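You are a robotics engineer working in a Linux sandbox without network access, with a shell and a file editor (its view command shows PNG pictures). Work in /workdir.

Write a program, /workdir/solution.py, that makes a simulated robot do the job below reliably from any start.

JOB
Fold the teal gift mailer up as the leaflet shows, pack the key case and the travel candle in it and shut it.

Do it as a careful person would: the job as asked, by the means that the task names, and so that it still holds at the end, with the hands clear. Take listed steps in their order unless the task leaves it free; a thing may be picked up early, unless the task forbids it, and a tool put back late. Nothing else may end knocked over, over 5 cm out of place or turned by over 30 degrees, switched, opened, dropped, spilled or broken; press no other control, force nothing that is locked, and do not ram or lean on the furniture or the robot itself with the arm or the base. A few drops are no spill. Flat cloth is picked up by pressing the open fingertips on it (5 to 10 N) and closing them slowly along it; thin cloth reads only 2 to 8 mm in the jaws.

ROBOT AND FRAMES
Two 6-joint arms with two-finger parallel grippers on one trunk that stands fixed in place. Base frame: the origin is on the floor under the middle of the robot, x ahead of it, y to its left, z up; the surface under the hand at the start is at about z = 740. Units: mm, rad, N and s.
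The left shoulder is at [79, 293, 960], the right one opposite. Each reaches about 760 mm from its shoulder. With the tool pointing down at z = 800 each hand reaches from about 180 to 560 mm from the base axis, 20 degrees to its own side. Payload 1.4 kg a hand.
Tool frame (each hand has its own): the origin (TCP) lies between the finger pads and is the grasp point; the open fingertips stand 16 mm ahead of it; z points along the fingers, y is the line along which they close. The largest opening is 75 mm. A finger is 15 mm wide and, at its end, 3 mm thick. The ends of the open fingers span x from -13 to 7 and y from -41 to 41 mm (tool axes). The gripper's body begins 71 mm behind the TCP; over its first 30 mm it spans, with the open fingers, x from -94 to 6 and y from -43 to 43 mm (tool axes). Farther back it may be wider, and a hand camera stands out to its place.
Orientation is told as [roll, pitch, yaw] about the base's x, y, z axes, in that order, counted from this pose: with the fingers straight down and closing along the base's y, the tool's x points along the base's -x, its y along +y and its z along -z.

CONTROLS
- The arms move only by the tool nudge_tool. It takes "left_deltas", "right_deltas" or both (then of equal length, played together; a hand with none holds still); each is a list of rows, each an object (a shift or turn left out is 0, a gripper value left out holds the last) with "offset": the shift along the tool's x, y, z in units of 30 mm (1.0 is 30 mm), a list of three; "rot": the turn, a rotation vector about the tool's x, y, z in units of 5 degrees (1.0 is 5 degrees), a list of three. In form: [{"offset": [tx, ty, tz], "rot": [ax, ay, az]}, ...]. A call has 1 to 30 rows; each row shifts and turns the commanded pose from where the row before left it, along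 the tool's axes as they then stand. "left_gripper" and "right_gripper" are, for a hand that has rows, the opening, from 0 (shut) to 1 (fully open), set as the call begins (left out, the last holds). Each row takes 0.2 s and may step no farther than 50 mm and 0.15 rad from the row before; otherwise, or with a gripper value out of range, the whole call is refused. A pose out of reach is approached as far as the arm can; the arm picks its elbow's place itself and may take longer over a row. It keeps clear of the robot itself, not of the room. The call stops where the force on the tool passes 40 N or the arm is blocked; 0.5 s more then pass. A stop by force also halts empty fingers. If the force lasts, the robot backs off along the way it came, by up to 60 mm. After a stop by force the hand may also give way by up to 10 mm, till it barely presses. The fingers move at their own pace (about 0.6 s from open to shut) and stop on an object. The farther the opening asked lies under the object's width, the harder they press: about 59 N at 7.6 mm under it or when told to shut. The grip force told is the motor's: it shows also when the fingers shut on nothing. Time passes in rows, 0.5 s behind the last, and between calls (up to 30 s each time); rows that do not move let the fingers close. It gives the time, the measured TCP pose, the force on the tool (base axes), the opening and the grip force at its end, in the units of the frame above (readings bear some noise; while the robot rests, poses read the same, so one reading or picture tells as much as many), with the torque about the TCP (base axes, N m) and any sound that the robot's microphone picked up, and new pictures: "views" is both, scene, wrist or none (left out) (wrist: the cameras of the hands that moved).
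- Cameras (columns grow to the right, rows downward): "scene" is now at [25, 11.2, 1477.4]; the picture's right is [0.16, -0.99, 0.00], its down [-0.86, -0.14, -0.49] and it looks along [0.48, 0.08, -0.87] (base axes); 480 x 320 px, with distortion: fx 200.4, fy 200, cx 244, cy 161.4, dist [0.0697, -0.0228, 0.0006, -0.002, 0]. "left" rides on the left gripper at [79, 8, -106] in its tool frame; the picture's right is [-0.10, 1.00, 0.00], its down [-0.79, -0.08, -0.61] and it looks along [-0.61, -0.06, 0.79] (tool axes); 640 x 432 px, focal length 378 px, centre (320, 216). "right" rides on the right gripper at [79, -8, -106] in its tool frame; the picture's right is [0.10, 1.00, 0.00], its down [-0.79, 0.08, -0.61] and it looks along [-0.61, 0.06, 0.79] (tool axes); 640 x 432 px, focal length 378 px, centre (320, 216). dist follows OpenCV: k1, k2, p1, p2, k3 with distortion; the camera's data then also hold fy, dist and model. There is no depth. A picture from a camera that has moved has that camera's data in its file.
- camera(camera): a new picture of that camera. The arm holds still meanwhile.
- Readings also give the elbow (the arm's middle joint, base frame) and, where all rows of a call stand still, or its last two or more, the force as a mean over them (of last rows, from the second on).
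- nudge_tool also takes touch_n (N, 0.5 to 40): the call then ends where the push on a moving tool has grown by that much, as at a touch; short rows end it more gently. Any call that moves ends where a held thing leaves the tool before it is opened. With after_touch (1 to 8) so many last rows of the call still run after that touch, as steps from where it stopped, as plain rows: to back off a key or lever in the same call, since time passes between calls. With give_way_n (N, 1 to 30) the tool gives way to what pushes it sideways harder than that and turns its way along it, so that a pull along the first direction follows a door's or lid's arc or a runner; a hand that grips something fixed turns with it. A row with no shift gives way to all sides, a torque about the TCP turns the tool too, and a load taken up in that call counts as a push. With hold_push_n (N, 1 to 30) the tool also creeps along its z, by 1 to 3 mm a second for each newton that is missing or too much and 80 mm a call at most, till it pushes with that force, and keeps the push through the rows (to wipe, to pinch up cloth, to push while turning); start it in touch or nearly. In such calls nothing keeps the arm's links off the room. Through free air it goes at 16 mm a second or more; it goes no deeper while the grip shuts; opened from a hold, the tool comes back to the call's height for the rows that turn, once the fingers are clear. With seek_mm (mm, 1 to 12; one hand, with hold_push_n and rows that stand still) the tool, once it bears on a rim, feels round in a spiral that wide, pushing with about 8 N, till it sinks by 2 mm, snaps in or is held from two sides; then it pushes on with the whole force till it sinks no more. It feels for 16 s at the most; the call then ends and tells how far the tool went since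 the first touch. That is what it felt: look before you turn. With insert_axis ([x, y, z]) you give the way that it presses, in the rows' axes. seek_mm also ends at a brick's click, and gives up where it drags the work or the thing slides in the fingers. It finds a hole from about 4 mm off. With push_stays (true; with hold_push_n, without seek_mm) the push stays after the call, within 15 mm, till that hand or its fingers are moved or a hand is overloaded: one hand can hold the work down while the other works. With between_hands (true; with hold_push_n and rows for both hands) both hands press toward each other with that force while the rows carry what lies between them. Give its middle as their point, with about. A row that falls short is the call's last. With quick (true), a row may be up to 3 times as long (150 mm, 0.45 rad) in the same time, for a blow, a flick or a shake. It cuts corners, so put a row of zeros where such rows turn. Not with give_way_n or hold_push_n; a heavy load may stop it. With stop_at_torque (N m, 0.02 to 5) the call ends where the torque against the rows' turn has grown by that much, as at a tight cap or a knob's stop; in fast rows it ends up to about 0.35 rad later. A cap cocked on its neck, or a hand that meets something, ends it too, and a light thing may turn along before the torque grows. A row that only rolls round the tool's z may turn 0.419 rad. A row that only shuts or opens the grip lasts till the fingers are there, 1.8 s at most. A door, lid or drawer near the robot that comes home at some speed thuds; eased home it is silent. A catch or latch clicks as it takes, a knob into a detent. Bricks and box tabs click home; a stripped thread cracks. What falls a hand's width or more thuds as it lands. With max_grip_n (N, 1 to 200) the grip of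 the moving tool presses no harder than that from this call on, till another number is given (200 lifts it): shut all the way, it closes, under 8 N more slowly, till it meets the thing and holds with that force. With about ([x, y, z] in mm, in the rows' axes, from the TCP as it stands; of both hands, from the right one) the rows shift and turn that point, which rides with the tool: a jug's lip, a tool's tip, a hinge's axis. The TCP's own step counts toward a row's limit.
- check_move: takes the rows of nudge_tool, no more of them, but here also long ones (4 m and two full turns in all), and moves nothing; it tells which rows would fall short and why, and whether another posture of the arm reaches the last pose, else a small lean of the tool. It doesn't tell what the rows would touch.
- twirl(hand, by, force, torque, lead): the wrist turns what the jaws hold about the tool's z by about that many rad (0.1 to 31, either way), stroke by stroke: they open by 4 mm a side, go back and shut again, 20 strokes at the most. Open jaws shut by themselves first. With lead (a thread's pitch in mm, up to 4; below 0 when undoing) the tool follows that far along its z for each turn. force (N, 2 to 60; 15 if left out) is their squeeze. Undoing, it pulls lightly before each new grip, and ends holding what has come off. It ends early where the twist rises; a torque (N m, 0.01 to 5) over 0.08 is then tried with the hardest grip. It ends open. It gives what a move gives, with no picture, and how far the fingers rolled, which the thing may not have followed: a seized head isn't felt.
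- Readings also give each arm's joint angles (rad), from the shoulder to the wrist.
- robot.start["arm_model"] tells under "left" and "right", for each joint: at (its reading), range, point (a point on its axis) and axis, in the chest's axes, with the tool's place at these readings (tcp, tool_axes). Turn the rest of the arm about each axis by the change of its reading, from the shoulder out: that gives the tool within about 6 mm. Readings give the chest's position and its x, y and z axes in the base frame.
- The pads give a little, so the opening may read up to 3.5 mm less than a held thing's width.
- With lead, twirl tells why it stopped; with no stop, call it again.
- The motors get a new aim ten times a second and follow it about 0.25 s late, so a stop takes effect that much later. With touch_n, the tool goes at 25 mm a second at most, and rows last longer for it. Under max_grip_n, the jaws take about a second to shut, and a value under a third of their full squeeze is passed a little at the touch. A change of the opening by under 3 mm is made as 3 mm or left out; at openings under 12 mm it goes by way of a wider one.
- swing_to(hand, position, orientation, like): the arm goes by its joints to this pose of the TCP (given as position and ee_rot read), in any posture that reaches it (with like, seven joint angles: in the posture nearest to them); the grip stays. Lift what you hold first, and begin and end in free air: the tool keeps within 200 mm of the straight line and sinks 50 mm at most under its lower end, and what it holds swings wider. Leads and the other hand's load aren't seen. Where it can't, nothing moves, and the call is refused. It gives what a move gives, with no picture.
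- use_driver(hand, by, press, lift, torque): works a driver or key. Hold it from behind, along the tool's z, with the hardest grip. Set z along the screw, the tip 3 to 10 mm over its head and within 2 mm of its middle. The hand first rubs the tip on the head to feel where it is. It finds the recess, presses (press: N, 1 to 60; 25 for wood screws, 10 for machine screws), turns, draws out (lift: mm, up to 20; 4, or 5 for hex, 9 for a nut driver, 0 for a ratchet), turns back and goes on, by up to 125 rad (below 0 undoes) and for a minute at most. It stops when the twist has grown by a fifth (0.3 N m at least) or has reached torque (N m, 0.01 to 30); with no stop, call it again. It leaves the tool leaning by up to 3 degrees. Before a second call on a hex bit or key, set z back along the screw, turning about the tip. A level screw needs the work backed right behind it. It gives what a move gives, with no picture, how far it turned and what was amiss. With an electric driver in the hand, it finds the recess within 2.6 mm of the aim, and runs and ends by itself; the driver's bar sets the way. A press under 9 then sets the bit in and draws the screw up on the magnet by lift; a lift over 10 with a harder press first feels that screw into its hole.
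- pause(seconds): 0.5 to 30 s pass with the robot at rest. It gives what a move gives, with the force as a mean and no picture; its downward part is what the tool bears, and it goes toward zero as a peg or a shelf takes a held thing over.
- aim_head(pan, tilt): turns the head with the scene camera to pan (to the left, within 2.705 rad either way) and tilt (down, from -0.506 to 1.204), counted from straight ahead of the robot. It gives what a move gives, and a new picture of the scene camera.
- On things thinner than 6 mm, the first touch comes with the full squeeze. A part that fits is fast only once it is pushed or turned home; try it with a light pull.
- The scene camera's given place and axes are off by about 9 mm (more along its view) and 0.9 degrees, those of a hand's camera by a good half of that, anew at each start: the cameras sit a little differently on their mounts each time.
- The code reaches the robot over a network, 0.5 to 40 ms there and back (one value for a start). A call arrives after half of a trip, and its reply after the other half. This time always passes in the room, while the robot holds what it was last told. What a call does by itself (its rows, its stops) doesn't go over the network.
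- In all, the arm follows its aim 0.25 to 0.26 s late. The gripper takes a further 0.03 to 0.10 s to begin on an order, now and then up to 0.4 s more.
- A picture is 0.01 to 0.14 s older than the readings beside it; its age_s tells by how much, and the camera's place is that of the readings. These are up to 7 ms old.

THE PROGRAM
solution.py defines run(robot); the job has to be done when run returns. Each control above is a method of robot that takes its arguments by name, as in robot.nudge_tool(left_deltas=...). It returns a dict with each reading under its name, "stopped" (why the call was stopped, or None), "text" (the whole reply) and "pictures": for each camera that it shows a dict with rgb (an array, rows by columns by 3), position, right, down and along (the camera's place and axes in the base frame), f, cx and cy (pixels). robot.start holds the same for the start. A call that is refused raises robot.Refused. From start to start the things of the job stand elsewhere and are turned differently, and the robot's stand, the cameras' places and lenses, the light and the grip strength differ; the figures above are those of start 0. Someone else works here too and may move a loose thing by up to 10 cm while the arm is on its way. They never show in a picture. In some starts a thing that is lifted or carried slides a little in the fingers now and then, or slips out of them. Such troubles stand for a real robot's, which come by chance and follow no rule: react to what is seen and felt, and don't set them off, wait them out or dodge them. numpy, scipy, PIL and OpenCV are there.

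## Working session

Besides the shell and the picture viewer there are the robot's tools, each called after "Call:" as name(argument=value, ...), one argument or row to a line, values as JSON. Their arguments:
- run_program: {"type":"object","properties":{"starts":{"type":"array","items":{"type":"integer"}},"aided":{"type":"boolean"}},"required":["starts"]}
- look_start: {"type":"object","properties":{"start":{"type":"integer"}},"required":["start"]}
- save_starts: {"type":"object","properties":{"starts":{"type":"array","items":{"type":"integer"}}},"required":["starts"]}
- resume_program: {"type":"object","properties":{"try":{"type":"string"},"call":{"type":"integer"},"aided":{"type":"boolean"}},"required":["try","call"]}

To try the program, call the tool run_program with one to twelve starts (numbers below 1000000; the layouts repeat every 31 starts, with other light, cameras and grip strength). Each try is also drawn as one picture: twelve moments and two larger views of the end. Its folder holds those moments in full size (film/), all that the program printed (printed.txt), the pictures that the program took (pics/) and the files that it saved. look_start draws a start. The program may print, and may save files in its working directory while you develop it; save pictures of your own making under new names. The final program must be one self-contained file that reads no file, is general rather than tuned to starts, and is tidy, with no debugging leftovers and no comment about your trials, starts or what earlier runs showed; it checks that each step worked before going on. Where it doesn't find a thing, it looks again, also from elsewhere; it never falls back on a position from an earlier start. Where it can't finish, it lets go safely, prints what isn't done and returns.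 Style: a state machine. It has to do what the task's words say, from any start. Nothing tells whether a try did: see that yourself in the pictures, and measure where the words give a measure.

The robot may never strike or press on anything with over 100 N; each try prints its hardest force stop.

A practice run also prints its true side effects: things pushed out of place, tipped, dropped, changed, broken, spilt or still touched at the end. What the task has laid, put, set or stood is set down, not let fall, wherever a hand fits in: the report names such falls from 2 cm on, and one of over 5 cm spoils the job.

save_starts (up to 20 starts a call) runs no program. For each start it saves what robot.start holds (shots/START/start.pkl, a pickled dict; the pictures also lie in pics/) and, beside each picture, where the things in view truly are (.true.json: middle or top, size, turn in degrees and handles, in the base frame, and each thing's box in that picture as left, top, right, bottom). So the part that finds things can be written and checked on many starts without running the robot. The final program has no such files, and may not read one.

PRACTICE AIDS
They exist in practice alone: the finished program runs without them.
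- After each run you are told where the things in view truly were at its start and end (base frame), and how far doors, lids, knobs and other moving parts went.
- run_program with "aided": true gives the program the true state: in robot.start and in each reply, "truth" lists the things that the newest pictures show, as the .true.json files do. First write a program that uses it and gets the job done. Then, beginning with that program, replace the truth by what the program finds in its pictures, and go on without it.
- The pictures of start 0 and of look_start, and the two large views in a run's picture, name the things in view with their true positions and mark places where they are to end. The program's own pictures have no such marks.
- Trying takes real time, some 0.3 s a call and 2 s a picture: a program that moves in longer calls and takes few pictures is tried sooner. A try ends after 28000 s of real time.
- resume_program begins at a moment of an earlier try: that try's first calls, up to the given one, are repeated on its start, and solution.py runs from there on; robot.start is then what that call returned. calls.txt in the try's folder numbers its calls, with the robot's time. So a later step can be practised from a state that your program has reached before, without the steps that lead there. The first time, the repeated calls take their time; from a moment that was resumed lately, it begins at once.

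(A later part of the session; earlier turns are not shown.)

```bash
cd /workdir; cat dev/lib_see.py dev/lib_fit.py
```

```text
# ---------------------------------------------------------------- pictures

class View:
    """A picture with its camera. Hand cameras are placed by the arm's calibration."""

    def __init__(self, picture, arm=None):
        self.rgb = picture['rgb']
        self.f = vec(picture['f'], picture.get('fy', picture['f']))
        self.centre = vec(picture['cx'], picture['cy'])
        self.dist = np.array(picture.get('dist', np.zeros(5)), float)
        self.arm = arm
        self.pos = np.array(picture['position'], float)
        self.axes = np.stack([picture['right'], picture['down'], picture['along']], 1)
        if arm:
            self.q, self.way, self.width = arm.q.copy(), arm.way.copy(), arm.width
            self.pos, self.axes = arm.camera_pose(self.q, self.way)
        image = self.rgb.astype(np.float32)
        bright = image.reshape(-1, 3)[::7]
        bright = bright[bright[:, 0] >= np.percentile(bright[:, 0], 93)].mean(0)
        self.image = image / bright
        self.grey = self.image.mean(-1)
        self.red = self.image[..., 0]
        self.hue = (self.image[..., 1:].mean(-1) - self.red) / (self.grey + 0.03)

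    def project(self, points, pos=None, axes=None):
        local = (points - (self.pos if pos is None else pos)) @ (self.axes if axes is None else axes)
        uv = local[..., :2] / np.maximum(local[..., 2:], 5.0)
        if self.dist.any():
            r2 = np.minimum((uv ** 2).sum(-1, keepdims=True), 3.5)
            uv = uv * (1 + r2 * (self.dist[0] + r2 * self.dist[1]))
        return uv * self.f + self.centre

    def sample(self, layer, uv):
        return map_coordinates(layer, [uv[..., 1], uv[..., 0]], order=1, cval=np.nan)

    def top_view(self, layer, grid):
        """The layer as it lies on a grid of points in the room; NaN outside the picture."""
        uv = self.project(grid).astype(np.float32)
        return cv2.remap(layer, uv[..., 0], uv[..., 1], cv2.INTER_LINEAR, borderValue=(np.nan,) * 3)


def plane_grid(centre, half, step, z):
    line = np.arange(-half, half + 0.1, step)
    x, y = np.meshgrid(centre[0] + line, centre[1] + line)
    return np.stack([x, y, np.full_like(x, z)], -1)


def image_normals(view, points, tangents, pos, axes):
    uv = view.project(points, pos, axes)
    t = unit(view.project(points + 0.1 * tangents, pos, axes) - uv)
    return uv, np.c_[-t[:, 1], t[:, 0]]


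def find_steps(view, layer, uv, normals, radius):
    """Along each normal: where the layer rises most, by how much, and the point's offsets."""
    s = np.arange(-radius - 2, radius + 2.1, 0.5)
    values = view.sample(layer, uv[:, None] + normals[:, None] * s[:, None])
    rise = np.nan_to_num(values[:, 4:] - values[:, :-4])
    k = rise.argmax(1)
    inside = (k > 0) & (k < rise.shape[1] - 1)
    k, i = np.clip(k, 1, rise.shape[1] - 2), np.arange(len(k))
    a, b, c = rise[i, k - 1], rise[i, k], rise[i, k + 1]
    offset = s[k + 2] + 0.25 * np.clip((c - a) / (2 * b - a - c + 1e-9), -1, 1)
    return uv + normals * offset[:, None], b * inside


def robust_step(residual, size, scale, spread, so_far):
    """One damped Gauss-Newton step; gives the step, the information matrix and the residuals."""
    r = residual(np.zeros(size))
    J = np.stack([(residual(0.01 * e) - r) / 0.01 for e in np.eye(size)], 1)
    step = np.zeros(size)
    for _ in range(4):
        w = 1 / (scale ** 2 + (r + J @ step) ** 2)
        info = (J.T * w) @ J
        step = np.linalg.solve(info + np.diag(spread ** -2.0), -(J.T * w) @ r - so_far / spread ** 2)
    return step, info, r + J @ step


def fit_mount(hand, views):
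    """Where the camera sits on the hand, from the fingers' outline. None if they don't show clearly."""
    nominal = vec(79.47, 7.72 * SIDE[hand], -105.76)
    x, spread = np.zeros(6), vec(4, 4, 4, 0.5, 0.5, 0.5)

    def mount(x):
        return nominal + x[:3], turn(x[3:]) @ MOUNT_AXES[hand]

    for radius in (45, 35, 25, 15, 8, 4, 3, 3):
        found = []
        for view in views:
            points, tangents = [], []
            for s in (1, -1):
                edge = (FINGER_EDGE + (0, view.width / 2, 0)) * (1, s, 1)
                for a, b, n in zip(edge[:-1], edge[1:], (0, 14, 10, 2, 6, 14)):
                    points += [a + (b - a) * (k + 1) / (n + 1) for k in range(n)]
                    tangents += [s * unit(b - a)] * n
            points = np.array(points)
            uv, normals = image_normals(view, points, np.array(tangents), *mount(x))
            at, rise = find_steps(view, view.image[..., 1], uv, normals, radius)
            good = (rise > 0.1) & (view.sample(view.image[..., 1], at - 2 * normals) < 0.42)
            found.append((view, points[good], normals[good], at[good]))
        step, _, r = robust_step(lambda d: np.concatenate(
            [((v.project(p, *mount(x + d)) - at) * n).sum(1) for v, p, n, at in found]), 6, radius / 4, spread, x)
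        x = x + step
    return mount(x) if (np.abs(r) < 1).sum() > 55 * len(views) else None


def blank_mask(step, half, yaw):
    mask = np.zeros((2 * half + 1,) * 2, np.uint8)
    for _, _, _, outline in PANELS.values():
        cv2.fillPoly(mask, [np.round((outline @ rot_z(yaw)[:2, :2].T / step + half) * 8).astype(np.int32)], 1, shift=3)
    return mask


def search_blank(view, centre, within, yaws, step=4.0):
    """The flat blank's (x, y, yaw) near centre that fits the picture best, and the share of it in view."""
    half = int(290 / step)
    grid = plane_grid(centre, half * step + step * np.ceil(within / step), step, TABLE + CARD)
    hue, grey = view.top_view(view.hue, grid), view.top_view(view.grey, grid)
    teal = hue > 0.4
    vote = teal.astype(np.float32) - ((hue < 0.2) & (grey > 0.55))
    best = None
    for yaw in yaws:
        mask = blank_mask(step, half, yaw)
        rim = cv2.dilate(mask, np.ones((7, 7), np.uint8)) - mask
        _, score, _, (i, j) = cv2.minMaxLoc(cv2.matchTemplate(vote, mask.astype(np.float32) - rim, cv2.TM_CCORR))
        if best is None or score > best[0]:
            seen = (teal[j:j + len(mask), i:i + len(mask)] * mask).sum() / mask.sum()
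            best = (score, vec(*grid[j + half, i + half, :2], yaw), seen)
    return best[1], best[2]


def blank_rim():
    """Points on the flat blank's rim that have open table beside them, with the rim's direction."""
    mask, points, tangents = blank_mask(0.5, 600, 0), [], []
    for _, _, _, outline in PANELS.values():
        for a, b in zip(outline, np.roll(outline, -1, 0)):
            length, t = np.linalg.norm(b - a), unit(b - a)
            for d in np.arange(1.5, length - 1.4, 2.5):
                beside = np.round((a + t * d + np.outer((1.5, 5), (t[1], -t[0]))) * 2 + 600).astype(int)
                if not mask[beside[:, 1], beside[:, 0]].any() and not (abs(a[0]) > 210 and abs(a[1] + t[1] * d) < 12):
                    points.append((*(a + t * d), CARD))
                    tangents.append((*t, 0))
    return np.array(points), np.array(tangents)


RIM = blank_rim()


def camera_over_blank(view, place):
    """The camera's pose in the flat blank's frame and its information matrix, or None."""
    origin, axes = box_frame(place)
    pos, R = axes.T @ (view.pos - origin), axes.T @ view.axes
    x, spread = np.zeros(6), vec(25, 25, 15, 5, 5, 5) if view.arm else vec(25, 25, 12, 0.6, 0.6, 3)
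    for radius in (24, 16, 10, 6, 4, 3, 3) if view.arm else (6, 4, 3, 2, 2):
        uv, normals = image_normals(view, *RIM, pos + x[:3], turn(x[3:]) @ R)
        at, rise = find_steps(view, view.red, uv, normals, radius)
        good = (rise > 0.15) & (view.sample(view.hue, at - min(radius, 3) * normals) > 0.35) \
            & (view.sample(view.grey, at + min(radius, 5) * normals) > 0.45)
        if good.sum() < 40:
            return None
        step, info, r = robust_step(lambda d: ((view.project(RIM[0][good], pos + (x + d)[:3], turn((x + d)[3:]) @ R)
                                                - at[good]) * normals[good]).sum(1), 6, radius / 4, spread, x)
        x = x + step
    if (np.abs(r) < 1).sum() < max(50, 0.7 * len(r)):
        return None
    return pos + x[:3], turn(x[3:]) @ R, info


class Item:
    """A thing to pack: its outline, the part of it that bears a print, and where it was seen last."""

    def __init__(self, name, outline, printed, height, warmth, yaws, grip_at):
        self.name, self.height, self.warmth, self.yaws, self.grip_at = name, height, warmth, yaws, grip_at
        self.outline, self.printed = np.array(outline, float), np.array(printed, float)
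        self.width, self.radius = np.ptp(self.outline[:, 1]), np.linalg.norm(self.outline, axis=1).max()
        self.round = len(yaws) == 1
        self.place = None


def make_items():
    circle, square = np.array([polar(1, a) for a in range(0, 360, 15)]), np.array([(1, 1), (-1, 1), (-1, -1), (1, -1)])
    return [Item('travel candle', 24.5 * circle, 21 * circle, 18, 0.16, [0.0], 3.5),
            Item('key case', square * (37.5, 22.5), square * (29, 13), 17, 0.038, np.arange(-90.0, 90, 6), -3.0)]


def table_like(view, grid):
    """On this grid: how much warmer in colour than the table each point is, and which points are bright enough to tell."""
    image = view.top_view(view.image, grid)
    grey = image.mean(-1)
    warmth = (image[..., 0] - image[..., 2]) / (grey + 0.03)
    usable = (grey > 0.22) & (view.top_view(view.hue, grid) < 0.2)
    plain = usable & (grey > 0.6) & (np.abs(warmth) < 0.12)
    return warmth - (np.median(warmth[plain]) if plain.any() else 0.0), usable & ((grey > 0.4) | (warmth > 0.07))


def over_surroundings(layer, usable, step):
    """What is left of the layer when its patches wider than an item, such as shadows, are taken away."""
    def blurred(values, size):
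        weight = cv2.GaussianBlur(usable.astype(np.float32), (0, 0), size / step)
        return cv2.GaussianBlur(np.where(usable, values, 0).astype(np.float32), (0, 0), size / step) / (weight + 1e-4)

    smooth = np.where(usable, blurred(layer, 3), blurred(np.minimum(layer, 0.06), 12))
    disc = cv2.getStructuringElement(cv2.MORPH_ELLIPSE, (2 * int(36 / step) + 1,) * 2)
    return layer - cv2.morphologyEx(smooth, cv2.MORPH_OPEN, disc)


def search_item(view, item, centre, within, step, yaws=None, but=()):
    """The item's (x, y, yaw) near centre that fits the picture best, and how well (1 at best)."""
    half = int(70 / step)
    grid = plane_grid(centre, half * step + step * np.ceil(within / step), step, TABLE + item.height)
    warmth, usable = table_like(view, grid)
    vote = np.where(usable, np.clip(over_surroundings(warmth, usable, step) / item.warmth - 1, -0.6, 0.6) / 0.6, 0).astype(np.float32)
    for place in but:
        vote[np.linalg.norm(grid[..., :2] - place[:2], axis=-1) < 42] = 0
    foot = (view.pos[:2] - centre[:2]) * item.height / (view.pos[2] - TABLE)

    def filled(points):
        corners = cv2.convexHull(np.round((points / step + half) * 8).astype(np.int32))
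        return cv2.fillConvexPoly(np.zeros((2 * half + 1,) * 2, np.float32), corners, 1, shift=3)

    best = None
    for yaw in item.yaws if yaws is None else yaws:
        top, printed = (points @ rot_z(yaw)[:2, :2].T for points in (item.outline, item.printed))
        whole = filled(np.r_[top, top + foot])
        inside, rim = whole - filled(printed), cv2.dilate(whole, np.ones((2 * int(9 / step) + 1,) * 2)) - whole
        scores = cv2.matchTemplate(vote, inside / inside.sum() - rim / rim.sum(), cv2.TM_CCORR) / 2
        _, score, _, (i, j) = cv2.minMaxLoc(scores)
        if best is None or score > best[1]:
            best = vec(*grid[j + half, i + half, :2], yaw), score
    return best


def find_item(view, item, centre, within, but=()):
    """Searches coarsely, then finely round the best place."""
    place, _ = search_item(view, item, vec(*centre[:2]), within, 3.0, but=but)
    place, _ = search_item(view, item, place, 15, 1.5, but=but)
    return search_item(view, item, place, 4, 0.6, None if item.round else place[2] + np.arange(-6, 6.1, 1.5), but)


def free_table(view):
    """A grid over the table and which of its points show the bare top."""
    grid = plane_grid((500, 0), 640, 8.0, TABLE)
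    warmth, usable = table_like(view, grid)
    return grid[..., :2], usable & (np.abs(warmth) < 0.045) & (view.top_view(view.grey, grid) > 0.55)


def near_edge(view):
    """How far ahead the table begins."""
    grid, bare = free_table(view)
    bare = cv2.morphologyEx(bare.astype(np.uint8), cv2.MORPH_OPEN, np.ones((5, 5), np.uint8)) * (grid[..., 0] > 100)
    return np.percentile(grid[0, bare[np.abs(grid[:, 0, 1]) < 350].argmax(1), 0][bare[np.abs(grid[:, 0, 1]) < 350].any(1)], 20)


def rim_points(outline):
    """Points along an outline, 3 mm apart, with its direction there."""
    sides = [(a + unit(b - a) * d, unit(b - a)) for a, b in zip(outline, np.roll(outline, -1, 0))
             for d in np.arange(2.0, np.linalg.norm(b - a) - 1.9, 3.0)]
    return tuple(np.c_[np.array(column), np.zeros(len(sides))] for column in zip(*sides))


RIMS = {name: rim_points(panel[3]) for name, panel in PANELS.items()}


class Shape:
    """Where the mailer is and how far each of its creases is folded."""

    def __init__(self, place, angles=None):
        self.place, self.angles = np.array(place, float), dict(angles or dict.fromkeys(CREASES, 0.0))

    def changed(self, by):
        """A copy, changed by (x, y, yaw) and then by one number for each crease."""
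        return Shape(self.place + by[:3], {name: self.angles[name] + d for name, d in zip(CREASES, by[3:])})

    def faces(self, eye):
        """For each panel the frame of its face that is turned to the eye, and 1 if that is its inner face, else -1."""
        origin, axes = box_frame(self.place)
        frames = {name: (axes @ R, origin + axes @ t) for name, (R, t) in panel_frames(self.angles).items()}
        return {name: (R, t + CARD * R[:, 2], 1) if R[:, 2] @ (eye - t) > CARD / 2 else (R, t, -1) for name, (R, t) in frames.items()}

    def mask(self, view, scale=1):
        mask = np.zeros(np.array(view.grey.shape) * scale, np.uint8)
        for name, (R, t, _) in self.faces(view.pos).items():
            uv = (view.project(PANELS[name][3] @ R[:, :2].T + t) + 0.5) * scale - 0.5
            cv2.fillPoly(mask, [np.round(np.clip(uv, -3000, 3000) * 8).astype(np.int32)], 1, shift=3)
        return mask


def coarse_fit(view, shape, loose):
    """Shifts the mailer and tries all angles for the loose creases, till it covers the teal in the picture."""
    vote = (view.hue > 0.3).astype(np.float32) - ((view.hue < 0.22) & (view.grey > 0.4))
    vote = cv2.resize(vote, None, fx=2, fy=2)
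    steps = np.eye(3 + len(CREASES))

    def best(changes):
        shapes = [shape.changed(change) for change in changes]
        return max(zip(shapes, changes), key=lambda pair: vote[pair[0].mask(view, 2) > 0].sum() - 0.4 * np.abs(pair[1][3:]).sum())[0]

    for size in (36, 24, 24, 12, 12, 6, 6, 3, 3):
        shape = best([0 * steps[0]] + [s * size * step for s in (1, -1) for step in steps[:3] * vec(1, 1, 0.4)[:, None]])
        if size in (12, 3):
            for name in loose:
                shape = best([(a - shape.angles[name]) * steps[3 + CREASES.index(name)] for a in np.r_[shape.angles[name], 0:121:6]])
    return shape


def fine_fit(view, shape, loose):
    """Fits the mailer's outline to the edges between teal and table. Gives the shape and the share of its outline found."""
    spread = np.r_[6, 6, 3, [10 if name in loose else 2.5 if shape.angles[name] > 10 else 0.7 for name in CREASES]]
    x = np.zeros(len(spread))
    for radius in (4, 3, 2, 2):
        now = shape.changed(x)
        mask, found, count = now.mask(view, 2).astype(np.float32), [], 0
        for name, (R, t, side) in now.faces(view.pos).items():
            uv, normals = image_normals(view, RIMS[name][0] @ R.T + t, side * RIMS[name][1] @ R.T, view.pos, view.axes)
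            covered = [view.sample(mask, (uv + d * normals) * 2 + 0.5) for d in (-2, -1, 1.2, 2.5)]
            at, rise = find_steps(view, view.red, uv, normals, radius)
            rim = (covered[0] + covered[1] > 1.8) & (covered[2] + covered[3] < 0.2) & (view.sample(view.grey, uv + 3 * normals) > 0.35)
            good = rim & (rise > 0.12) & (view.sample(view.hue, at - 2 * normals) > 0.25)
            found.append((name, RIMS[name][0][good], normals[good], at[good]))
            count += rim.sum()

        def residual(d):
            faces = shape.changed(x + d).faces(view.pos)
            return np.concatenate([((view.project(p @ faces[name][0].T + faces[name][1]) - at) * n).sum(1) for name, p, n, at in found])

        step, _, r = robust_step(residual, len(x), radius / 4, spread, x)
        x = x + step
    return shape.changed(x), (np.abs(r) < 0.7).sum() / max(count, 60)


def lid_from_side(view, shape):
    """The angles of lid and tuck flap that fit the mailer's profile best, and the share of that profile which is teal."""
    def match(lid, tuck):
        angles = {'lid': lid, 'tuck': tuck}
        mask = cv2.erode(Shape(shape.place, {**shape.angles, **angles}).mask(view), None)[8:-8, 8:-8]
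        x, y, w, h = cv2.boundingRect(mask)
        score = cv2.matchTemplate(vote[y:y + h + 16, x:x + w + 16], mask[y:y + h, x:x + w].astype(np.float32), cv2.TM_CCORR).max()
        return score, angles, (score / mask.sum() + 1) / 2

    vote = np.where(view.hue > 0.3, 1, -1).astype(np.float32)
    options = [(lid, tuck) for lid in range(-12, 63, 3) for tuck in range(0, 81, 8)] + [(lid, 179 - lid) for lid in range(66, 91, 2)]
    return max((match(*option) for option in options), key=lambda result: result[0])[1:]
```

```bash
cd /workdir; sed -n '/right_wall/,$p' runs/076_start7/trace.txt | cut -c1-190 | head -90; echo; grep -n -A22 'closing' runs/076_start5/trace.txt | cut -c1-190 | head -70
```

```text
== 134 right_wall
136 325s fit [425.9   0.5 -90.8] 0.86 fr=77 ba=68 feL=90 beL=82 feR=87 beR=85 | [432.6   0.2 -91. ] 
143 340s under [-27.1 200.5  16.1] fr=77 ba=68 feL=90 beL=82 oR=8 tR=5 iR=4 feR=87 beR=85 | [432.6   0.4 -90.9] 
144 344s upright fr=77 ba=68 feL=90 beL=82 oR=76 tR=7 iR=6 feR=87 beR=85 | [432.6   0.4 -90.9] 
145 345s let go fr=77 ba=68 feL=90 beL=82 oR=34 feR=87 beR=85 | [432.6   0.4 -90.9] 
147 348s fit [426.5   0.5 -90.7] 0.98 66 35 feL=90 beL=82 oR=34 feR=87 beR=85 | [432.7   0.3 -91. ] 
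151 355s round lid [92.3 67.  97.2] [92.7 67.  95.7] ba=68 feL=90 beL=82 oR=34 | [432.6   0.2 -91. ] 
152 358s pinched 2.60 ba=68 feL=90 beL=82 feR=87 | [432.7   0.2 -91. ] 
153 361s lid held [ 48.6  69.2 102.7] fr=77 ba=90 feL=90 beL=82 | [432.3  -0.3 -90.6] 
154 364s nudged [-60.5  52.2  49.2] fr=88 ba=91 feL=90 beL=82 oR=34 feR=87 beR=85 | [432.2  -0.2 -90.7] 
155 366s free fr=82 ba=91 feL=90 beL=82 oR=34 feR=87 | [432.2  -0.2 -90.7] 
157 371s upright ba=91 feL=90 beL=82 oR=88 tR=5 iR=4 feR=89 beR=89 | [432.3   0.  -90.9] 
158 373s rolled [-17.2  46.3  91.9] fr=82 feL=90 beL=82 oR=90 tR=45 iR=14 feR=90 beR=90 | [432.3   0.1 -90.9] 
159 375s rolled [-16.6  42.2  58.6] fr=82 ba=91 beL=82 oR=86 tR=86 iR=17 feR=88 beR=89 | [432.4   0.  -91. ] 
160 376s down [-16.6  43.8  48. ] fr=82 ba=91 beL=82 oR=87 tR=82 iR=34 feR=90 beR=89 | [432.4   0.  -91. ] 
161 377s closing [-14.   44.   38.5] 48.10 fr=82 ba=91 beL=82 oR=88 tR=87 iR=39 feR=89 beR=89 | [432.3  -0.2 -90.8] 
162 379s closing [-11.3  48.8  29.6] 42.00 fr=83 ba=91 beL=82 oR=89 tR=88 iR=49 feR=93 beR=89 | [432.3  -0.2 -90.8] 
163 380s closing [-10.1  58.   27.2] 32.20 fr=83 ba=91 beL=82 oR=90 tR=89 iR=60 feR=93 beR=90 | [432.4   0.3 -90.5] 
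165 383s closing [-9.2 74.2 25.9] 16.50 fr=82 ba=91 beL=82 oR=89 tR=76 iR=94 feR=89 beR=89 | [432.3   0.  -90.1] 
166 384s roll 7 [-8.8 73.9 26. ] 17.40 fr=82 ba=90 beL=82 oR=90 tR=74 iR=97 feR=90 beR=90 | [432.7  -0.2 -89.9] 
167 386s roll 11 [-9.  76.1 24.8] 17.10 fr=82 ba=90 beL=82 oR=90 tR=69 iR=105 feR=91 beR=92 | [432.7  -0.2 -89.9] 
169 388s roll 14 [-9.1 78.1 22.8] 17.10 fr=82 ba=90 beL=82 oR=90 tR=70 iR=110 feR=90 beR=91 | [432.7   0.  -89.9] 
170 389s roll 17 [-10.   79.6  19.3] 18.00 fr=82 ba=90 beL=82 oR=90 tR=76 iR=105 feR=90 beR=90 | [432.7   0.  -89.9] 
171 391s roll 20 [-10.   80.1  19. ] 19.40 fr=82 ba=90 beL=82 oR=90 tR=76 iR=104 feR=90 beR=90 | [432.7   0.  -89.9] 
173 394s roll 12 [-20.1  78.2   7.1] 15.40 fr=82 ba=90 li=2 feL=90 beL=82 oR=90 tR=76 iR=104 feR=90 beR=90 | [431.6   0.5 -90.4] 
174 397s roll 19 [-20.3  78.    6.9] 19.10 fr=82 ba=90 li=2 feL=90 beL=82 oR=90 tR=78 iR=103 feR=90 beR=90 | [432.2   2.3 -91. ] 
175 399s out ba=90 li=2 feL=90 beL=82 oR=90 tR=77 iR=102 feR=90 beR=90 | [431.7   3.1 -91.1] 
176 400s open ba=90 feL=90 beL=82 oR=90 tR=77 iR=102 feR=90 beR=90 | [431.7   3.1 -91.1] 
177 402s away fr=82 ba=90 oR=90 tR=77 iR=102 feR=90 beR=90 | [431.7   3.  -91.1] 
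179 405s fit [425.2   3.  -90.8] 0.93 89 88 feL=90 beL=82 oR=90 tR=77 iR=102 feR=90 beR=90 | [432.    3.  -91.2] 
180 409s pressed [-11.5  84.5  61.4] fr=82 ba=90 oR=90 tR=77 iR=102 feR=90 beR=90 | [435.3   4.  -88.9] 
183 413s fit [429.    4.1 -88.4] 0.95 82 89 feL=90 beL=82 oR=90 tR=77 iR=102 feR=90 beR=89 | [435.    4.3 -88.8] 
FAIL 183 the side wall is not locked
== 189 right_wall
190 424s fit [429.    4.1 -88.4] 0.96 82 89 99  | [435.   4. -89.] 
191 429s pressed [-13.   84.   61.7] fr=82 ba=83 feL=90 beL=82 oR=90 tR=77 iR=102 feR=90 beR=89 | [435.3   4.  -88.9] 
194 433s fit [428.9   4.2 -88.5] 0.95 82 89 feL=90 beL=82 oR=90 tR=77 iR=102 feR=90 beR=89 | [435.    4.3 -88.8] 
FAIL 194 the side wall is not locked
== 200 right_wall
201 444s fit [428.8   4.1 -88.4] 0.95 82 89 99  | [435.   4. -89.] 
202 448s pressed [-11.3  84.5  61.6] fr=82 ba=83 feL=90 beL=82 oR=90 tR=77 iR=102 feR=90 beR=89 | [435.3   4.  -88.9] 
205 453s fit [429.    4.1 -88.4] 0.95 82 89 feL=90 beL=82 oR=90 tR=77 iR=102 feR=90 beR=89 | [435.    4.3 -88.8] 
FAIL 205 the side wall is not locked
== 211 right_wall
212 463s fit [428.9   4.1 -88.4] 0.96 82 89 99  | [435.   4. -89.] 
213 468s pressed [-10.8  84.1  61.7] fr=82 ba=83 feL=90 beL=82 oR=90 tR=77 iR=102 feR=90 beR=89 | [435.3   4.  -88.9] 
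216 472s fit [429.    4.1 -88.4] 0.95 82 89 feL=90 beL=82 oR=90 tR=77 iR=102 feR=90 beR=89 | [435.    4.3 -88.8] 
FAIL 216 the side wall is not locked

86:183 410s closing [-13.4  44.6  36.1] 48.00 fr=83 ba=89 beL=87 oR=88 tR=90 iR=39 feR=89 beR=89 | [417.7  -1.  -89.9] 
87:184 411s closing [-10.4  48.3  28.4] 42.10 fr=84 ba=89 beL=87 oR=90 tR=91 iR=48 feR=94 beR=90 | [417.6  -0.7 -89.7] 
88:185 413s closing [-9.3 57.5 24.6] 32.40 fr=84 ba=89 beL=87 oR=90 tR=92 iR=60 feR=93 beR=90 | [417.7  -0.2 -89.9] 
89:187 415s closing [-9.1 72.7 24.8] 16.00 fr=83 ba=90 beL=87 oR=89 tR=76 iR=96 feR=89 beR=89 | [417.7   0.  -89.9] 1
90-188 416s roll 7 [-8.5 73.3 25.5] 16.80 fr=83 ba=89 beL=87 oR=90 tR=72 iR=99 feR=91 beR=91 | [417.7  -0.7 -89.2] 1
91-189 418s roll 11 [-9.4 77.5 20.8] 15.20 fr=83 ba=88 li=2 beL=87 oR=90 tR=72 iR=108 feR=90 beR=90 | [417.7   0.3 -89.2] 
92-190 420s roll 14 [-9.6 78.1 19.8] 16.40 fr=83 ba=88 li=2 beL=87 oR=90 tR=78 iR=102 feR=90 beR=90 | [417.7   0.3 -89.2] 
93-   SOUND 191 heard: click
94-FAIL 191 stopped in row 3 (right hand): the arm was blocked; the commanded pose is now the measured one
95-== 197 right_wall
96-198 434s fit [418.7   5.4 -88.4] 0.97 80 50 18  | [415.   2. -89.] 
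97-202 441s round lid [ 68.2  65.  102.6] [ 69.1  67.  102.8] fr=83 ba=81 feL=87 beL=87 beR=83 | [414.6   1.7 -88.5] 
98-203 444s pinched 2.30 fr=82 ba=79 feL=87 beL=87 beR=83 | [415.4   2.  -89. ] 
99-204 446s lid held [ 50.2  65.5 104.6] fr=82 ba=88 li=3 feL=87 beL=87 beR=85 | [414.2   2.  -88.7] 
100-205 450s nudged [-67.3  55.6  43.8] fr=85 ba=89 li=3 feL=87 beL=87 oR=50 iR=59 feR=86 beR=85 | [414.2   2.  -88.8] 
101-206 452s free fr=83 ba=89 li=3 feL=87 beL=87 oR=50 iR=59 feR=86 | [414.2   2.  -88.8] 
102-207 456s upright again [-12.6  89.8  52.6] fr=82 ba=88 li=3 feL=87 beL=87 oR=90 iR=59 feR=90 beR=90 | [413.3   2.3 -89.4] 
103-208 457s narrowed [-13.4  88.7  49.8] fr=82 ba=88 li=4 feL=87 beL=87 oR=90 iR=59 feR=90 beR=90 | [412.6   4.3 -89.7] 
104-209 459s down [-13.7  44.8  45.6] fr=82 ba=88 li=4 feL=87 beL=87 oR=84 iR=69 feR=88 beR=89 | [412.6   4.3 -89.7] 
105:210 460s closing [-14.6  46.9  35.7] 47.20 fr=82 ba=88 li=4 feL=87 beL=87 oR=86 iR=80 feR=88 beR=89 | [412.6   4.3 -89.7] 
106:211 462s closing [-16.4  54.3  21.7] 42.10 fr=82 ba=88 li=4 feL=87 beL=87 oR=88 iR=84 feR=89 beR=89 | [412.6   4.3 -89.7] 
107:212 463s closing [-15.   60.4  19.1] 32.00 fr=82 ba=88 li=4 feL=87 beL=87 oR=88 iR=88 feR=89 beR=89 | [413.2   4.  -89.2] 
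108:213 464s closing [-12.3  73.8  24.8] 16.00 fr=82 ba=89 li=4 feL=87 beL=87 oR=89 iR=101 feR=89 beR=89 | [414.3   3.5 -88.7] 1
109-214 466s roll 7 [-10.2  76.   23.5] 16.80 fr=82 ba=89 li=3 feL=87 beL=87 oR=90 iR=106 feR=90 beR=90 | [415.7   2.8 -87.9] 
110-215 467s roll 11 [-10.5  79.3  22.8] 16.40 fr=82 ba=88 li=3 feL=87 beL=87 oR=90 iR=108 feR=90 beR=90 | [415.7   2.8 -87.9] 
111-   SOUND 216 heard: click
112-216 468s roll 14 [-10.6  80.2  21.5] 17.60 fr=82 ba=89 li=3 feL=87 beL=87 oR=90 iR=101 feR=90 beR=90 | [415.7   2.8 -87.9] 
113-217 470s out fr=88 ba=89 li=2 feL=87 beL=87 oR=90 iR=100 feR=89 beR=89 | [414.6   2.8 -88.3] 
114-218 472s open fr=88 ba=89 feL=87 beL=87 oR=90 iR=100 feR=89 beR=89 | [414.6   2.8 -88.3] 
115-219 473s away fr=88 ba=89 oR=90 iR=100 feR=89 beR=89 | [414.6   2.8 -88.3] 
116-221 476s fit [418.6   6.1 -88.1] 0.98 88 88 feL=87 beL=87 oR=90 tR=79 iR=100 feR=89 beR=89 | [414.7   3.  -88.3] 
117-== 221 left_wall
118-223 478s fit [418.5   6.9 -88.3] 0.77 fr=88 ba=89 feL=87 beL=87 oR=90 tR=79 iR=100 feR=89 beR=89 | [414.6   2.8 -88.3] 
119-230 493s under [-26.9 202.6  17.1] fr=88 ba=89 oL=6 tL=5 iL=5 feL=87 oR=90 tR=79 iR=100 feR=89 beR=89 | [415.6   3.6 -88.3] 
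120-231 496s upright fr=88 ba=89 oL=77 tL=7 iL=6 feL=88 oR=90 tR=79 iR=100 feR=89 beR=89 | [415.6   3.6 -88.3] 
121-232 498s let go fr=88 ba=89 feL=87 oR=90 tR=79 iR=100 feR=89 beR=89 | [415.6   3.5 -88.3] 
122-234 501s fit [419.6   6.5 -88.2] 0.95 88 34 oL=35 feL=87 beL=87 oR=90 tR=79 iR=100 feR=89 beR=89 | [415.7   3.7 -88.3] 
123-238 508s round lid [ 49.6  71.1 102.7] [ 55.1  67.  104.2] fr=88 ba=89 oR=90 tR=79 iR=100 feR=89 beR=89 | [415.6   3.5 -88.3] 
124-239 512s pinched 2.30 fr=88 ba=89 oR=90 tR=79 iR=100 feR=89 beR=89 | [408.6   3.3 -88.3] 1
125-240 513s lid held [ 45.2  74.1 102.2] fr=88 ba=89 oR=90 tR=79 iR=100 feR=89 beR=89 | [409.3   0.8 -88.9] 
126-242 518s upright oL=90 tL=4 iL=4 feL=90 beL=90 oR=90 tR=79 iR=100 beR=89 | [409.    0.7 -88.8] 1
127-243 519s rolled [-19.2  45.9  90.5] oL=90 tL=46 iL=13 feL=90 beL=90 oR=90 tR=79 iR=100 beR=89 | [409.    0.3 -88.6] 
128-244 521s rolled [-19.4  43.4  56.6] fr=88 oL=84 tL=93 iL=14 feL=89 beL=89 tR=79 iR=100 beR=89 | [408.9   0.4 -88.5] 
129-245 522s down [-18.6  43.1  44.5] fr=88 oL=86 tL=87 iL=34 feL=89 beL=89 tR=79 iR=100 beR=89 | [408.9   0.4 -88.5] 
130:246 524s closing [-16.1  40.9  34.8] 48.40 fr=88 oL=90 tL=98 iL=29 feL=89 beL=89 oR=90 tR=79 iR=100 beR=89 | [409.1   1.  -88.8] 
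131:247 525s closing [-12.   47.5  26.8] 41.70 fr=88 oL=90 tL=99 iL=41 feL=90 beL=90 oR=90 tR=79 iR=100 beR=89 | [409.9   0.  -88.8] 
132:248 527s closing [-11.1  55.6  24.5] 32.00 fr=88 oL=90 tL=99 iL=50 feL=90 beL=90 oR=90 tR=79 iR=100 beR=89 | [409.9   0.  -88.8] 
133:250 529s closing [-5.7 72.5 27.9] 16.40 fr=88 li=2 oL=89 tL=78 iL=92 feL=89 beL=89 oR=90 tR=79 iR=100 beR=89 | [412.4   0.6 -89.7] 1
134-251 531s roll 7 [-4.8 72.6 28.2] 17.60 fr=88 li=3 oL=90 tL=75 iL=95 feL=90 beL=90 oR=90 tR=79 iR=100 beR=89 | [412.6   1.7 -90.3] 2
135-252 532s roll 11 [-6.5 73.1 26.8] 19.10 fr=88 li=3 oL=91 tL=74 iL=96 feL=94 beL=94 oR=90 tR=79 iR=100 beR=89 | [412.1   1.  -90. ] 2
136-253 533s roll 14 [-7.4 77.6 22.7] 16.80 fr=88 oL=90 tL=69 iL=110 feL=90 beL=90 oR=90 tR=79 iR=100 beR=89 | [412.4   0.9 -90.2] 
137-255 535s roll 17 [-7.7 78.8 21.1] 17.60 fr=88 oL=90 tL=73 iL=107 feL=90 beL=90 oR=90 tR=79 iR=100 beR=89 | [412.4   0.9 -90.2] 
138-   SOUND 256 heard: click
139-256 536s roll 20 [-7.8 79.6 20.5] 19.10 fr=88 oL=90 tL=80 iL=101 feL=90 beL=90 oR=90 tR=79 iR=100 beR=89 | [412.4   0.9 -90.2] 
140-257 539s out oL=90 tL=80 iL=99 feL=89 beL=89 oR=90 tR=79 iR=100 beR=89 | [411.7   1.  -89.7] 
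141-258 540s open oL=90 tL=80 iL=99 feL=89 beL=89 oR=90 tR=79 iR=100 beR=90 | [411.7   1.  -89.7] 
142-259 542s away fr=89 ba=89 oL=90 tL=80 iL=99 feL=89 beL=89 tR=79 | [411.6   1.  -89.8] 
143-261 545s fit [416.2   4.4 -89.9] 0.95 89 88 oL=90 tL=80 iL=99 feL=89 beL=89 oR=90 tR=79 iR=100 feR=89 beR=90 | [411.7   1.  -89.7] 
144-== 261 pack
145-262 545s filled 0 oL=90 tL=80 iL=99 feL=89 beL=89 oR=90 tR=79 iR=100 feR=89 beR=90 | [411.7   1.  -89.7] 
146-263 545s item travel candle [ 234.  -582.6    0. ] 0.50 oL=90 tL=80 iL=99 feL=89 beL=89 oR=90 tR=79 iR=100 feR=89 beR=90 | [411.7   1.  -89.7]  [ 395. -392.  749.  161.]
147-267 550s item travel candle [ 401.4 -390.     0. ] 0.79  | [412.   1. -90.]  [ 395. -392.  749.  161.]
148-270 552s close look travel candle right 0.00 35 [ 402.  -388.5    0. ] 0.76 fr=89 ba=89 oR=90 tR=79 iR=100 feR=89 beR=90 | [411.7   1.  -89.9]  [ 395. -392.  749.  161.]
149-274 555s last look travel candle [ 406.5 -387.6    0. ] 0.67 fr=89 ba=89 oR=90 tR=79 iR=100 feR=89 beR=90 | [411.7   1.  -89.9]  [ 395. -392.  749.  161.]
150-276 559s gripped [ 403.2 -387.8  745.6] 48.40 fr=89 ba=89 oR=90 tR=79 iR=100 feR=89 beR=90 | [411.7   1.  -89.9] 
151-279 562s fit [416.3   4.1 -89.8] 0.94 fr=89 ba=89 tL=80 iL=99 oR=90 tR=79 iR=100 feR=89 beR=90 | [411.7   1.  -89.9] 
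152-282 566s over box [  3.2  28.2 101.1] fr=89 ba=89 tL=80 iL=99 oR=90 tR=79 iR=100 feR=89 beR=90 | [411.7   1.  -89.9] 
153-284 568s low [ 3.5 27.8 31.6] fr=89 ba=89 oL=90 tL=80 iL=99 oR=90 tR=79 iR=100 feR=89 beR=90 | [411.6   1.  -89.8] 
154-285 570s down [ 2.9 28.3  9.2] 48.40 fr=89 ba=89 oL=90 tL=80 iL=99 beL=89 oR=90 tR=79 iR=100 feR=89 beR=90 | [411.6   1.  -89.8] 
155-287 574s packed fr=89 ba=89 tL=80 iL=99 oR=90 tR=79 iR=100 feR=89 beR=90 | [411.3   0.3 -89.4] 
```

```bash
cd /workdir; for s in 0 1 3 8 11 14 19 20 21 22; do echo "== $s"; grep -E ' roll |SOUND|nudged|closing.*1[0-9]\.' runs/076_start$s/trace.txt | sed -E 's/\|.*//; s/(fe|be)[LR]=[0-9]+ //g' | cut -c1-130; done | head -150
```

```text
== 0
150 352s nudged [-59.5  49.5  49.4] fr=92 ba=89 oR=32 
157 365s closing [-13.2  43.4  37.5] 48.50 fr=83 ba=90 oR=88 tR=90 iR=36 
161 371s closing [-6.3 73.7 27.5] 17.30 fr=82 ba=90 oR=89 tR=76 iR=92 
162 372s roll 7 [-6.2 73.4 27.2] 18.10 fr=82 ba=90 oR=90 tR=75 iR=95 
163 374s roll 11 [-6.6 74.6 25.9] 18.40 fr=82 ba=90 oR=90 tR=72 iR=100 
164 375s roll 14 [-6.6 76.5 24.9] 18.10 fr=82 ba=90 oR=90 tR=70 iR=106 
165 376s roll 17 [-7.  78.5 23.2] 18.10 fr=82 ba=90 oR=90 tR=69 iR=109 
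166 377s roll 20 [-6.4 79.7 21.6] 18.80 fr=82 ba=90 oR=90 tR=77 iR=104 
   SOUND 167 heard: click
167 379s roll 12 [-14.2  79.7  10.7] 17.30 fr=82 ba=90 oR=90 tR=80 iR=101 
197 434s closing [-14.1  43.9  34.2] 48.50 fr=88 li=2 oL=88 tL=98 iL=30 oR=90 tR=79 iR=100 
198 436s closing [-12.3  50.5  24.7] 40.70 fr=88 li=2 oL=89 tL=98 iL=45 oR=90 tR=79 iR=100 
199 437s closing [-11.6  59.   21.5] 30.60 fr=88 li=2 oL=90 tL=99 iL=54 oR=90 tR=79 iR=100 
200 438s closing [-9.8 73.5 22.5] 17.30 fr=88 li=2 oL=89 tL=77 iL=93 oR=90 tR=79 iR=100 
201 440s roll 7 [-9.6 73.8 22.7] 18.10 fr=88 li=2 oL=90 tL=74 iL=97 oR=90 tR=79 iR=100 
202 441s roll 11 [-10.2  76.3  20.5] 17.70 fr=88 li=2 oL=90 tL=70 iL=106 oR=90 tR=79 iR=100 
   SOUND 203 heard: click
203 442s roll 14 [-10.8  79.6  17.2] 17.50 fr=88 li=2 oL=90 tL=80 iL=100 oR=90 tR=79 iR=100 
== 1
190 390s nudged [-62.6  50.   47. ] fr=90 ba=88 li=2 oR=32 
197 403s closing [-15.2  44.2  34.9] 47.70 fr=84 ba=88 li=2 oR=88 tR=92 iR=38 
198 404s closing [-12.6  49.   26.3] 42.00 fr=84 ba=88 li=2 oR=90 tR=93 iR=46 
199 406s closing [-10.1  58.9  23.4] 32.80 fr=84 ba=88 li=2 oR=89 tR=92 iR=60 
201 409s closing [-9.8 72.9 25.4] 17.20 fr=83 ba=89 li=2 oR=89 tR=78 iR=91 
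202 411s roll 7 [-8.8 73.4 24.2] 18.50 fr=83 ba=88 li=2 oR=90 tR=75 iR=95 
203 412s roll 11 [-9.1 76.4 23.1] 16.50 fr=83 ba=88 li=2 oR=90 tR=69 iR=106 
205 414s roll 14 [-9.  79.  20.5] 16.50 fr=83 ba=88 li=2 oR=90 tR=76 iR=104 
   SOUND 206 heard: click
206 415s roll 17 [-9.4 79.9 19.1] 17.80 fr=83 ba=88 li=2 oR=90 tR=80 iR=101 
232 467s closing [-12.1  43.8  36.3] 47.70 fr=88 li=2 oL=88 tL=98 iL=29 oR=90 tR=79 iR=100 
233 468s closing [-10.1  48.6  27.8] 41.80 fr=88 li=2 oL=90 tL=99 iL=38 oR=90 tR=79 iR=100 
236 472s closing [-7.9 73.1 25.3] 17.40 fr=88 li=2 oL=89 tL=78 iL=91 oR=90 tR=79 iR=100 
237 473s roll 7 [-7.  74.  25.6] 17.80 fr=88 li=2 oL=90 tL=74 iL=97 oR=90 tR=79 iR=100 
239 476s roll 11 [-8.  76.5 24.1] 16.70 fr=88 li=2 oL=90 tL=70 iL=106 oR=90 tR=79 iR=100 
240 477s roll 14 [-8.1 78.4 22.8] 16.70 fr=88 li=2 oL=90 tL=69 iL=109 oR=90 tR=79 iR=100 
241 479s roll 17 [-8.3 79.4 21.7] 17.60 fr=88 li=2 oL=90 tL=75 iL=105 oR=90 tR=79 iR=100 
   SOUND 242 heard: click
242 480s roll 20 [-8.3 80.2 21. ] 18.90 fr=88 li=2 oL=90 tL=80 iL=101 oR=90 tR=79 iR=100 
== 3
162 380s nudged [-60.6  47.9  48.6] fr=90 ba=89 oR=34 
169 393s closing [-12.4  43.1  36.3] 47.80 fr=83 ba=89 oR=88 tR=91 iR=37 
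170 394s closing [-10.2  48.3  27.5] 42.10 fr=84 ba=89 oR=90 tR=92 iR=47 
173 398s closing [-9.  72.6 25. ] 16.90 fr=83 ba=89 oR=89 tR=78 iR=91 
174 400s roll 7 [-7.4 72.8 25.3] 17.70 fr=83 ba=90 oR=90 tR=74 iR=96 
175 401s roll 11 [-7.7 75.9 23.9] 16.90 fr=83 ba=89 oR=90 tR=69 iR=106 
177 403s roll 14 [-7.5 78.  22.1] 17.20 fr=83 ba=90 oR=90 tR=69 iR=109 
178 404s roll 17 [-8.  79.5 20.2] 17.90 fr=83 ba=90 oR=90 tR=79 iR=102 
   SOUND 179 heard: click
179 405s roll 20 [-7.9 80.2 19.7] 19.00 fr=83 ba=90 oR=90 tR=80 iR=101 
209 461s closing [-10.   49.4  26.4] 42.10 fr=88 oL=88 tL=98 iL=42 oR=90 tR=79 iR=100 
212 465s closing [-8.7 73.  26. ] 17.40 fr=88 oL=89 tL=79 iL=90 oR=90 tR=79 iR=100 
213 466s roll 7 [-5.9 73.8 28.6] 17.90 fr=88 li=3 oL=90 tL=74 iL=96 oR=90 tR=79 iR=100 
215 469s roll 11 [-6.9 76.5 25.5] 16.90 fr=88 oL=90 tL=69 iL=106 oR=90 tR=79 iR=100 
216 470s roll 14 [-7.5 77.8 24.4] 16.90 fr=88 oL=90 tL=69 iL=109 oR=90 tR=79 iR=100 
217 472s roll 17 [-8.7 78.1 23.1] 16.10 fr=88 oL=90 tL=75 iL=105 oR=90 tR=79 iR=100 
218 473s roll 20 [-8.1 75.1 23.6] 16.10 fr=88 li=2 oL=90 tL=75 iL=105 oR=90 tR=79 iR=100 
219 475s roll 12 [-15.3  76.3  14.8] 15.90 fr=88 oL=90 tL=78 iL=102 oR=90 tR=79 iR=100 
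   SOUND 220 heard: click
220 477s roll 19 [-15.3  77.7  13.2] 18.70 fr=88 oL=90 tL=80 iL=101 oR=90 tR=79 iR=100 
== 8
152 362s nudged [-62.2  48.7  48.4] fr=90 ba=89 oR=34 
159 375s closing [-14.8  42.4  38. ] 47.70 fr=83 ba=89 oR=88 tR=90 iR=37 
160 377s closing [-11.7  47.   29.9] 41.80 fr=84 ba=89 oR=90 tR=91 iR=46 
161 378s closing [-10.   56.3  27.4] 32.20 fr=84 ba=89 oR=90 tR=91 iR=57 
162 379s closing [-8.7 71.3 28.4] 17.40 fr=83 ba=89 oR=89 tR=81 iR=87 
163 381s roll 7 [-8.3 70.9 27.3] 18.50 fr=83 ba=89 oR=90 tR=77 iR=91 
164 382s roll 11 [-8.9 72.  26.2] 18.10 fr=82 ba=89 li=2 oR=91 tR=73 iR=97 
165 383s roll 14 [-9.2 75.  24.9] 17.00 fr=82 ba=89 oR=90 tR=69 iR=108 
167 385s roll 17 [-9.4 76.4 22.4] 17.00 fr=82 ba=89 li=2 oR=90 tR=74 iR=106 
   SOUND 168 heard: click
168 386s roll 20 [-9.5 77.3 21.8] 18.50 fr=82 ba=89 li=2 oR=90 tR=80 iR=101 
197 441s closing [-15.7  42.9  34.7] 48.10 fr=88 li=2 oL=88 tL=96 iL=32 oR=90 tR=79 iR=100 
198 442s closing [-13.1  47.5  28. ] 42.50 fr=88 li=2 oL=90 tL=99 iL=38 oR=90 tR=79 iR=100 
199 443s closing [-12.4  57.2  25.7] 30.70 fr=88 li=2 oL=90 tL=99 iL=51 oR=90 tR=79 iR=100 
201 446s closing [-11.8  72.5  26.5] 15.90 fr=88 oL=89 tL=76 iL=94 oR=90 tR=79 iR=100 
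202 447s roll 7 [-9.9 72.9 26.4] 17.00 fr=88 oL=90 tL=74 iL=97 oR=90 tR=79 iR=100 
203 449s roll 11 [-10.   74.8  24.9] 18.10 fr=88 li=2 oL=90 tL=72 iL=101 oR=90 tR=79 iR=100 
204 450s roll 14 [-10.4  76.8  24.1] 17.40 fr=88 li=2 oL=90 tL=69 iL=107 oR=90 tR=79 iR=100 
205 451s roll 17 [-10.7  79.2  21.4] 17.80 fr=88 li=2 oL=90 tL=79 iL=101 oR=90 tR=79 iR=100 
   SOUND 206 heard: click
206 452s roll 20 [-10.6  79.7  21. ] 18.90 fr=88 li=2 oL=90 tL=80 iL=101 oR=90 tR=79 iR=100 
== 11
166 382s nudged [-62.2  50.9  47.8] fr=93 ba=89 oR=34 
173 395s closing [-14.   40.2  36.3] 47.90 fr=84 ba=89 oR=88 tR=89 iR=39 
174 396s closing [-9.8 44.4 30. ] 42.20 fr=84 ba=89 oR=90 tR=94 iR=43 
175 397s closing [-8.9 54.  27.9] 31.90 fr=85 ba=89 oR=90 tR=95 iR=53 
177 400s closing [-5.7 70.5 29.8] 17.10 fr=84 ba=88 li=2 oR=89 tR=70 iR=98 
178 402s roll 7 [-6.5 70.7 28.6] 17.50 fr=83 ba=88 li=2 oR=90 tR=74 iR=98 
179 403s roll 11 [-6.4 72.4 27.4] 18.20 fr=83 ba=88 li=2 oR=90 tR=71 iR=102 
180 405s roll 14 [-6.7 73.3 26.6] 18.20 fr=83 ba=88 li=2 oR=90 tR=70 iR=105 
181 406s roll 17 [-6.7 75.3 24.2] 18.20 fr=83 ba=88 li=2 oR=90 tR=69 iR=109 
182 407s roll 20 [-6.6 76.6 22.6] 19.00 fr=83 ba=88 li=2 oR=90 tR=77 iR=103 
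   SOUND 183 heard: click
183 409s roll 12 [-16.2  76.9   9. ] 17.10 fr=88 ba=88 li=2 oR=90 tR=81 iR=99 
212 463s closing [-13.8  43.9  35.2] 48.30 fr=88 li=2 oL=87 tL=90 iL=40 oR=90 tR=81 iR=98 
213 465s closing [-12.6  48.3  26.7] 42.20 fr=88 li=2 oL=89 tL=98 iL=40 oR=90 tR=81 iR=98 
214 466s closing [-10.6  57.1  24.7] 32.30 fr=88 li=2 oL=89 tL=98 iL=52 oR=90 tR=81 iR=98 
215 468s closing [-10.   71.5  25.3] 17.90 fr=88 li=2 oL=89 tL=81 iL=87 oR=90 tR=81 iR=98 
216 469s roll 7 [-8.5 71.6 25.5] 18.60 fr=88 li=2 oL=90 tL=77 iL=91 oR=90 tR=81 iR=98 
217 471s roll 11 [-9.2 74.3 24.5] 17.50 fr=88 li=2 oL=90 tL=70 iL=104 oR=90 tR=81 iR=98 
218 472s roll 14 [-9.6 76.7 22.8] 17.10 fr=88 li=2 oL=90 tL=69 iL=109 oR=90 tR=81 iR=98 
   SOUND 220 heard: click
220 474s roll 17 [-9.8 77.8 20. ] 17.90 fr=88 li=2 oL=90 tL=80 iL=100 oR=90 tR=81 iR=98 
== 14
143 346s nudged [-63.4  51.4  47.4] fr=87 ba=89 oR=34 
150 359s closing [-13.5  43.6  36.7] 48.20 fr=83 ba=89 oR=88 tR=90 iR=37 
151 360s closing [-10.8  48.8  26.9] 41.80 fr=84 ba=89 oR=88 tR=92 iR=48 
154 364s closing [-9.2 72.4 25.5] 17.00 fr=82 ba=89 li=2 oR=89 tR=77 iR=92 
155 365s roll 7 [-8.6 72.5 25.8] 18.00 fr=82 ba=89 li=2 oR=90 tR=74 iR=96 
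157 368s roll 11 [-8.7 75.3 24.5] 17.20 fr=82 ba=89 li=2 oR=90 tR=70 iR=105 
158 370s roll 14 [-9.1 77.1 23.5] 17.00 fr=82 ba=89 li=2 oR=90 tR=69 iR=108 
159 371s roll 17 [-9.6 78.6 21.3] 17.80 fr=82 ba=89 li=2 oR=90 tR=78 iR=102 
   SOUND 160 heard: click
160 372s roll 20 [-9.4 79.3 21.1] 18.80 fr=82 ba=89 li=2 oR=90 tR=80 iR=101 
190 426s closing [-13.9  43.3  34.8] 48.20 fr=88 oL=88 tL=98 iL=30 oR=90 tR=79 iR=100 
191 428s closing [-10.1  48.7  25.9] 41.80 fr=88 oL=90 tL=99 iL=41 oR=90 tR=79 iR=100 
194 431s closing [-7.2 71.3 28.9] 17.20 fr=88 oL=89 tL=73 iL=100 oR=90 tR=79 iR=100 
195 433s roll 7 [-3.5 73.3 29.2] 17.50 fr=88 oL=89 tL=74 iL=99 tR=79 iR=100 
196 434s roll 11 [-4.  74.  27.2] 17.50 fr=88 oL=90 tL=70 iL=104 tR=79 iR=100 
197 435s roll 14 [-4.2 74.1 26.1] 18.50 fr=88 oL=90 tL=70 iL=104 oR=90 tR=79 iR=100 
   SOUND 198 heard: click
199 438s roll 17 [-4.8 76.1 23.8] 17.00 fr=89 oL=90 tL=80 iL=101 oR=90 tR=79 iR=100 
== 19
233 414s nudged [-60.3  49.9  48.6] fr=89 ba=89 li=2 oR=34 
240 427s closing [-11.1  43.3  37.3] 47.40 fr=82 ba=89 li=2 oR=88 tR=88 iR=40 
241 429s closing [-10.1  48.3  27.4] 41.70 fr=83 ba=89 li=2 oR=89 tR=88 iR=51 
244 433s closing [-8.  72.8 27. ] 16.70 fr=82 ba=90 li=2 oR=89 tR=75 iR=95 
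245 435s roll 7 [-6.6 73.4 27.9] 17.30 fr=82 ba=89 li=2 oR=90 tR=74 iR=97 
246 436s roll 11 [-7.6 74.4 26.2] 18.00 fr=82 ba=89 li=2 oR=90 tR=71 iR=101 
247 437s roll 14 [-7.8 76.4 24.8] 17.30 fr=82 ba=89 li=2 oR=90 tR=69 iR=107 
248 438s roll 17 [-8.6 78.4 22.3] 17.50 fr=82 ba=89 li=2 oR=90 tR=76 iR=105 
249 440s roll 20 [-8.2 79.  21.5] 18.90 fr=82 ba=89 li=2 oR=90 tR=78 iR=102 
251 443s roll 12 [-20.4  78.7   9.4] 16.80 fr=82 ba=89 li=2 oR=90 tR=79 iR=101 
   SOUND 252 heard: click
252 445s roll 19 [-21.3  80.1   7.9] 19.60 fr=82 ba=89 li=2 oR=90 tR=80 iR=101 
281 501s closing [-18.1  42.2  32.8] 48.10 fr=88 li=3 oL=88 tL=98 iL=31 oR=90 tR=79 iR=100 
282 502s closing [-11.7  46.7  26.1] 42.30 fr=88 li=3 oL=90 tL=99 iL=40 oR=90 tR=79 iR=100 
283 503s closing [-10.9  57.1  23.2] 30.40 fr=88 li=3 oL=90 tL=99 iL=53 oR=90 tR=79 iR=100 
285 505s closing [-6.  70.9 27.6] 18.00 fr=88 li=3 oL=89 tL=74 iL=98 oR=90 tR=79 iR=100 
286 508s roll 7 [-7.5 74.2 24.5] 16.70 fr=88 li=3 oL=90 tL=71 iL=105 oR=90 tR=79 iR=100 
287 509s roll 11 [-9.6 74.3 22. ] 17.20 fr=88 li=3 oL=90 tL=70 iL=106 oR=90 tR=79 iR=100 
288 510s roll 14 [-9.8 75.7 21.4] 17.30 fr=88 li=3 oL=90 tL=69 iL=108 oR=90 tR=79 iR=100 
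289 511s roll 17 [-9.7 77.5 18.5] 17.90 fr=88 li=3 oL=90 tL=78 iL=102 oR=90 tR=79 iR=100 
   SOUND 290 heard: click
290 512s roll 20 [-9.5 78.4 17.9] 19.00 fr=88 li=3 oL=90 tL=80 iL=100 oR=90 tR=79 iR=100 
== 20
160 372s nudged [-60.5  50.4  49.4] fr=91 ba=88 li=2 oR=34 
167 385s closing [-12.3  41.   38.2] 48.00 fr=83 ba=88 li=2 oR=88 tR=91 iR=34 
168 387s closing [-8.8 45.8 29.9] 42.30 fr=84 ba=88 li=2 oR=90 tR=92 iR=44 
```

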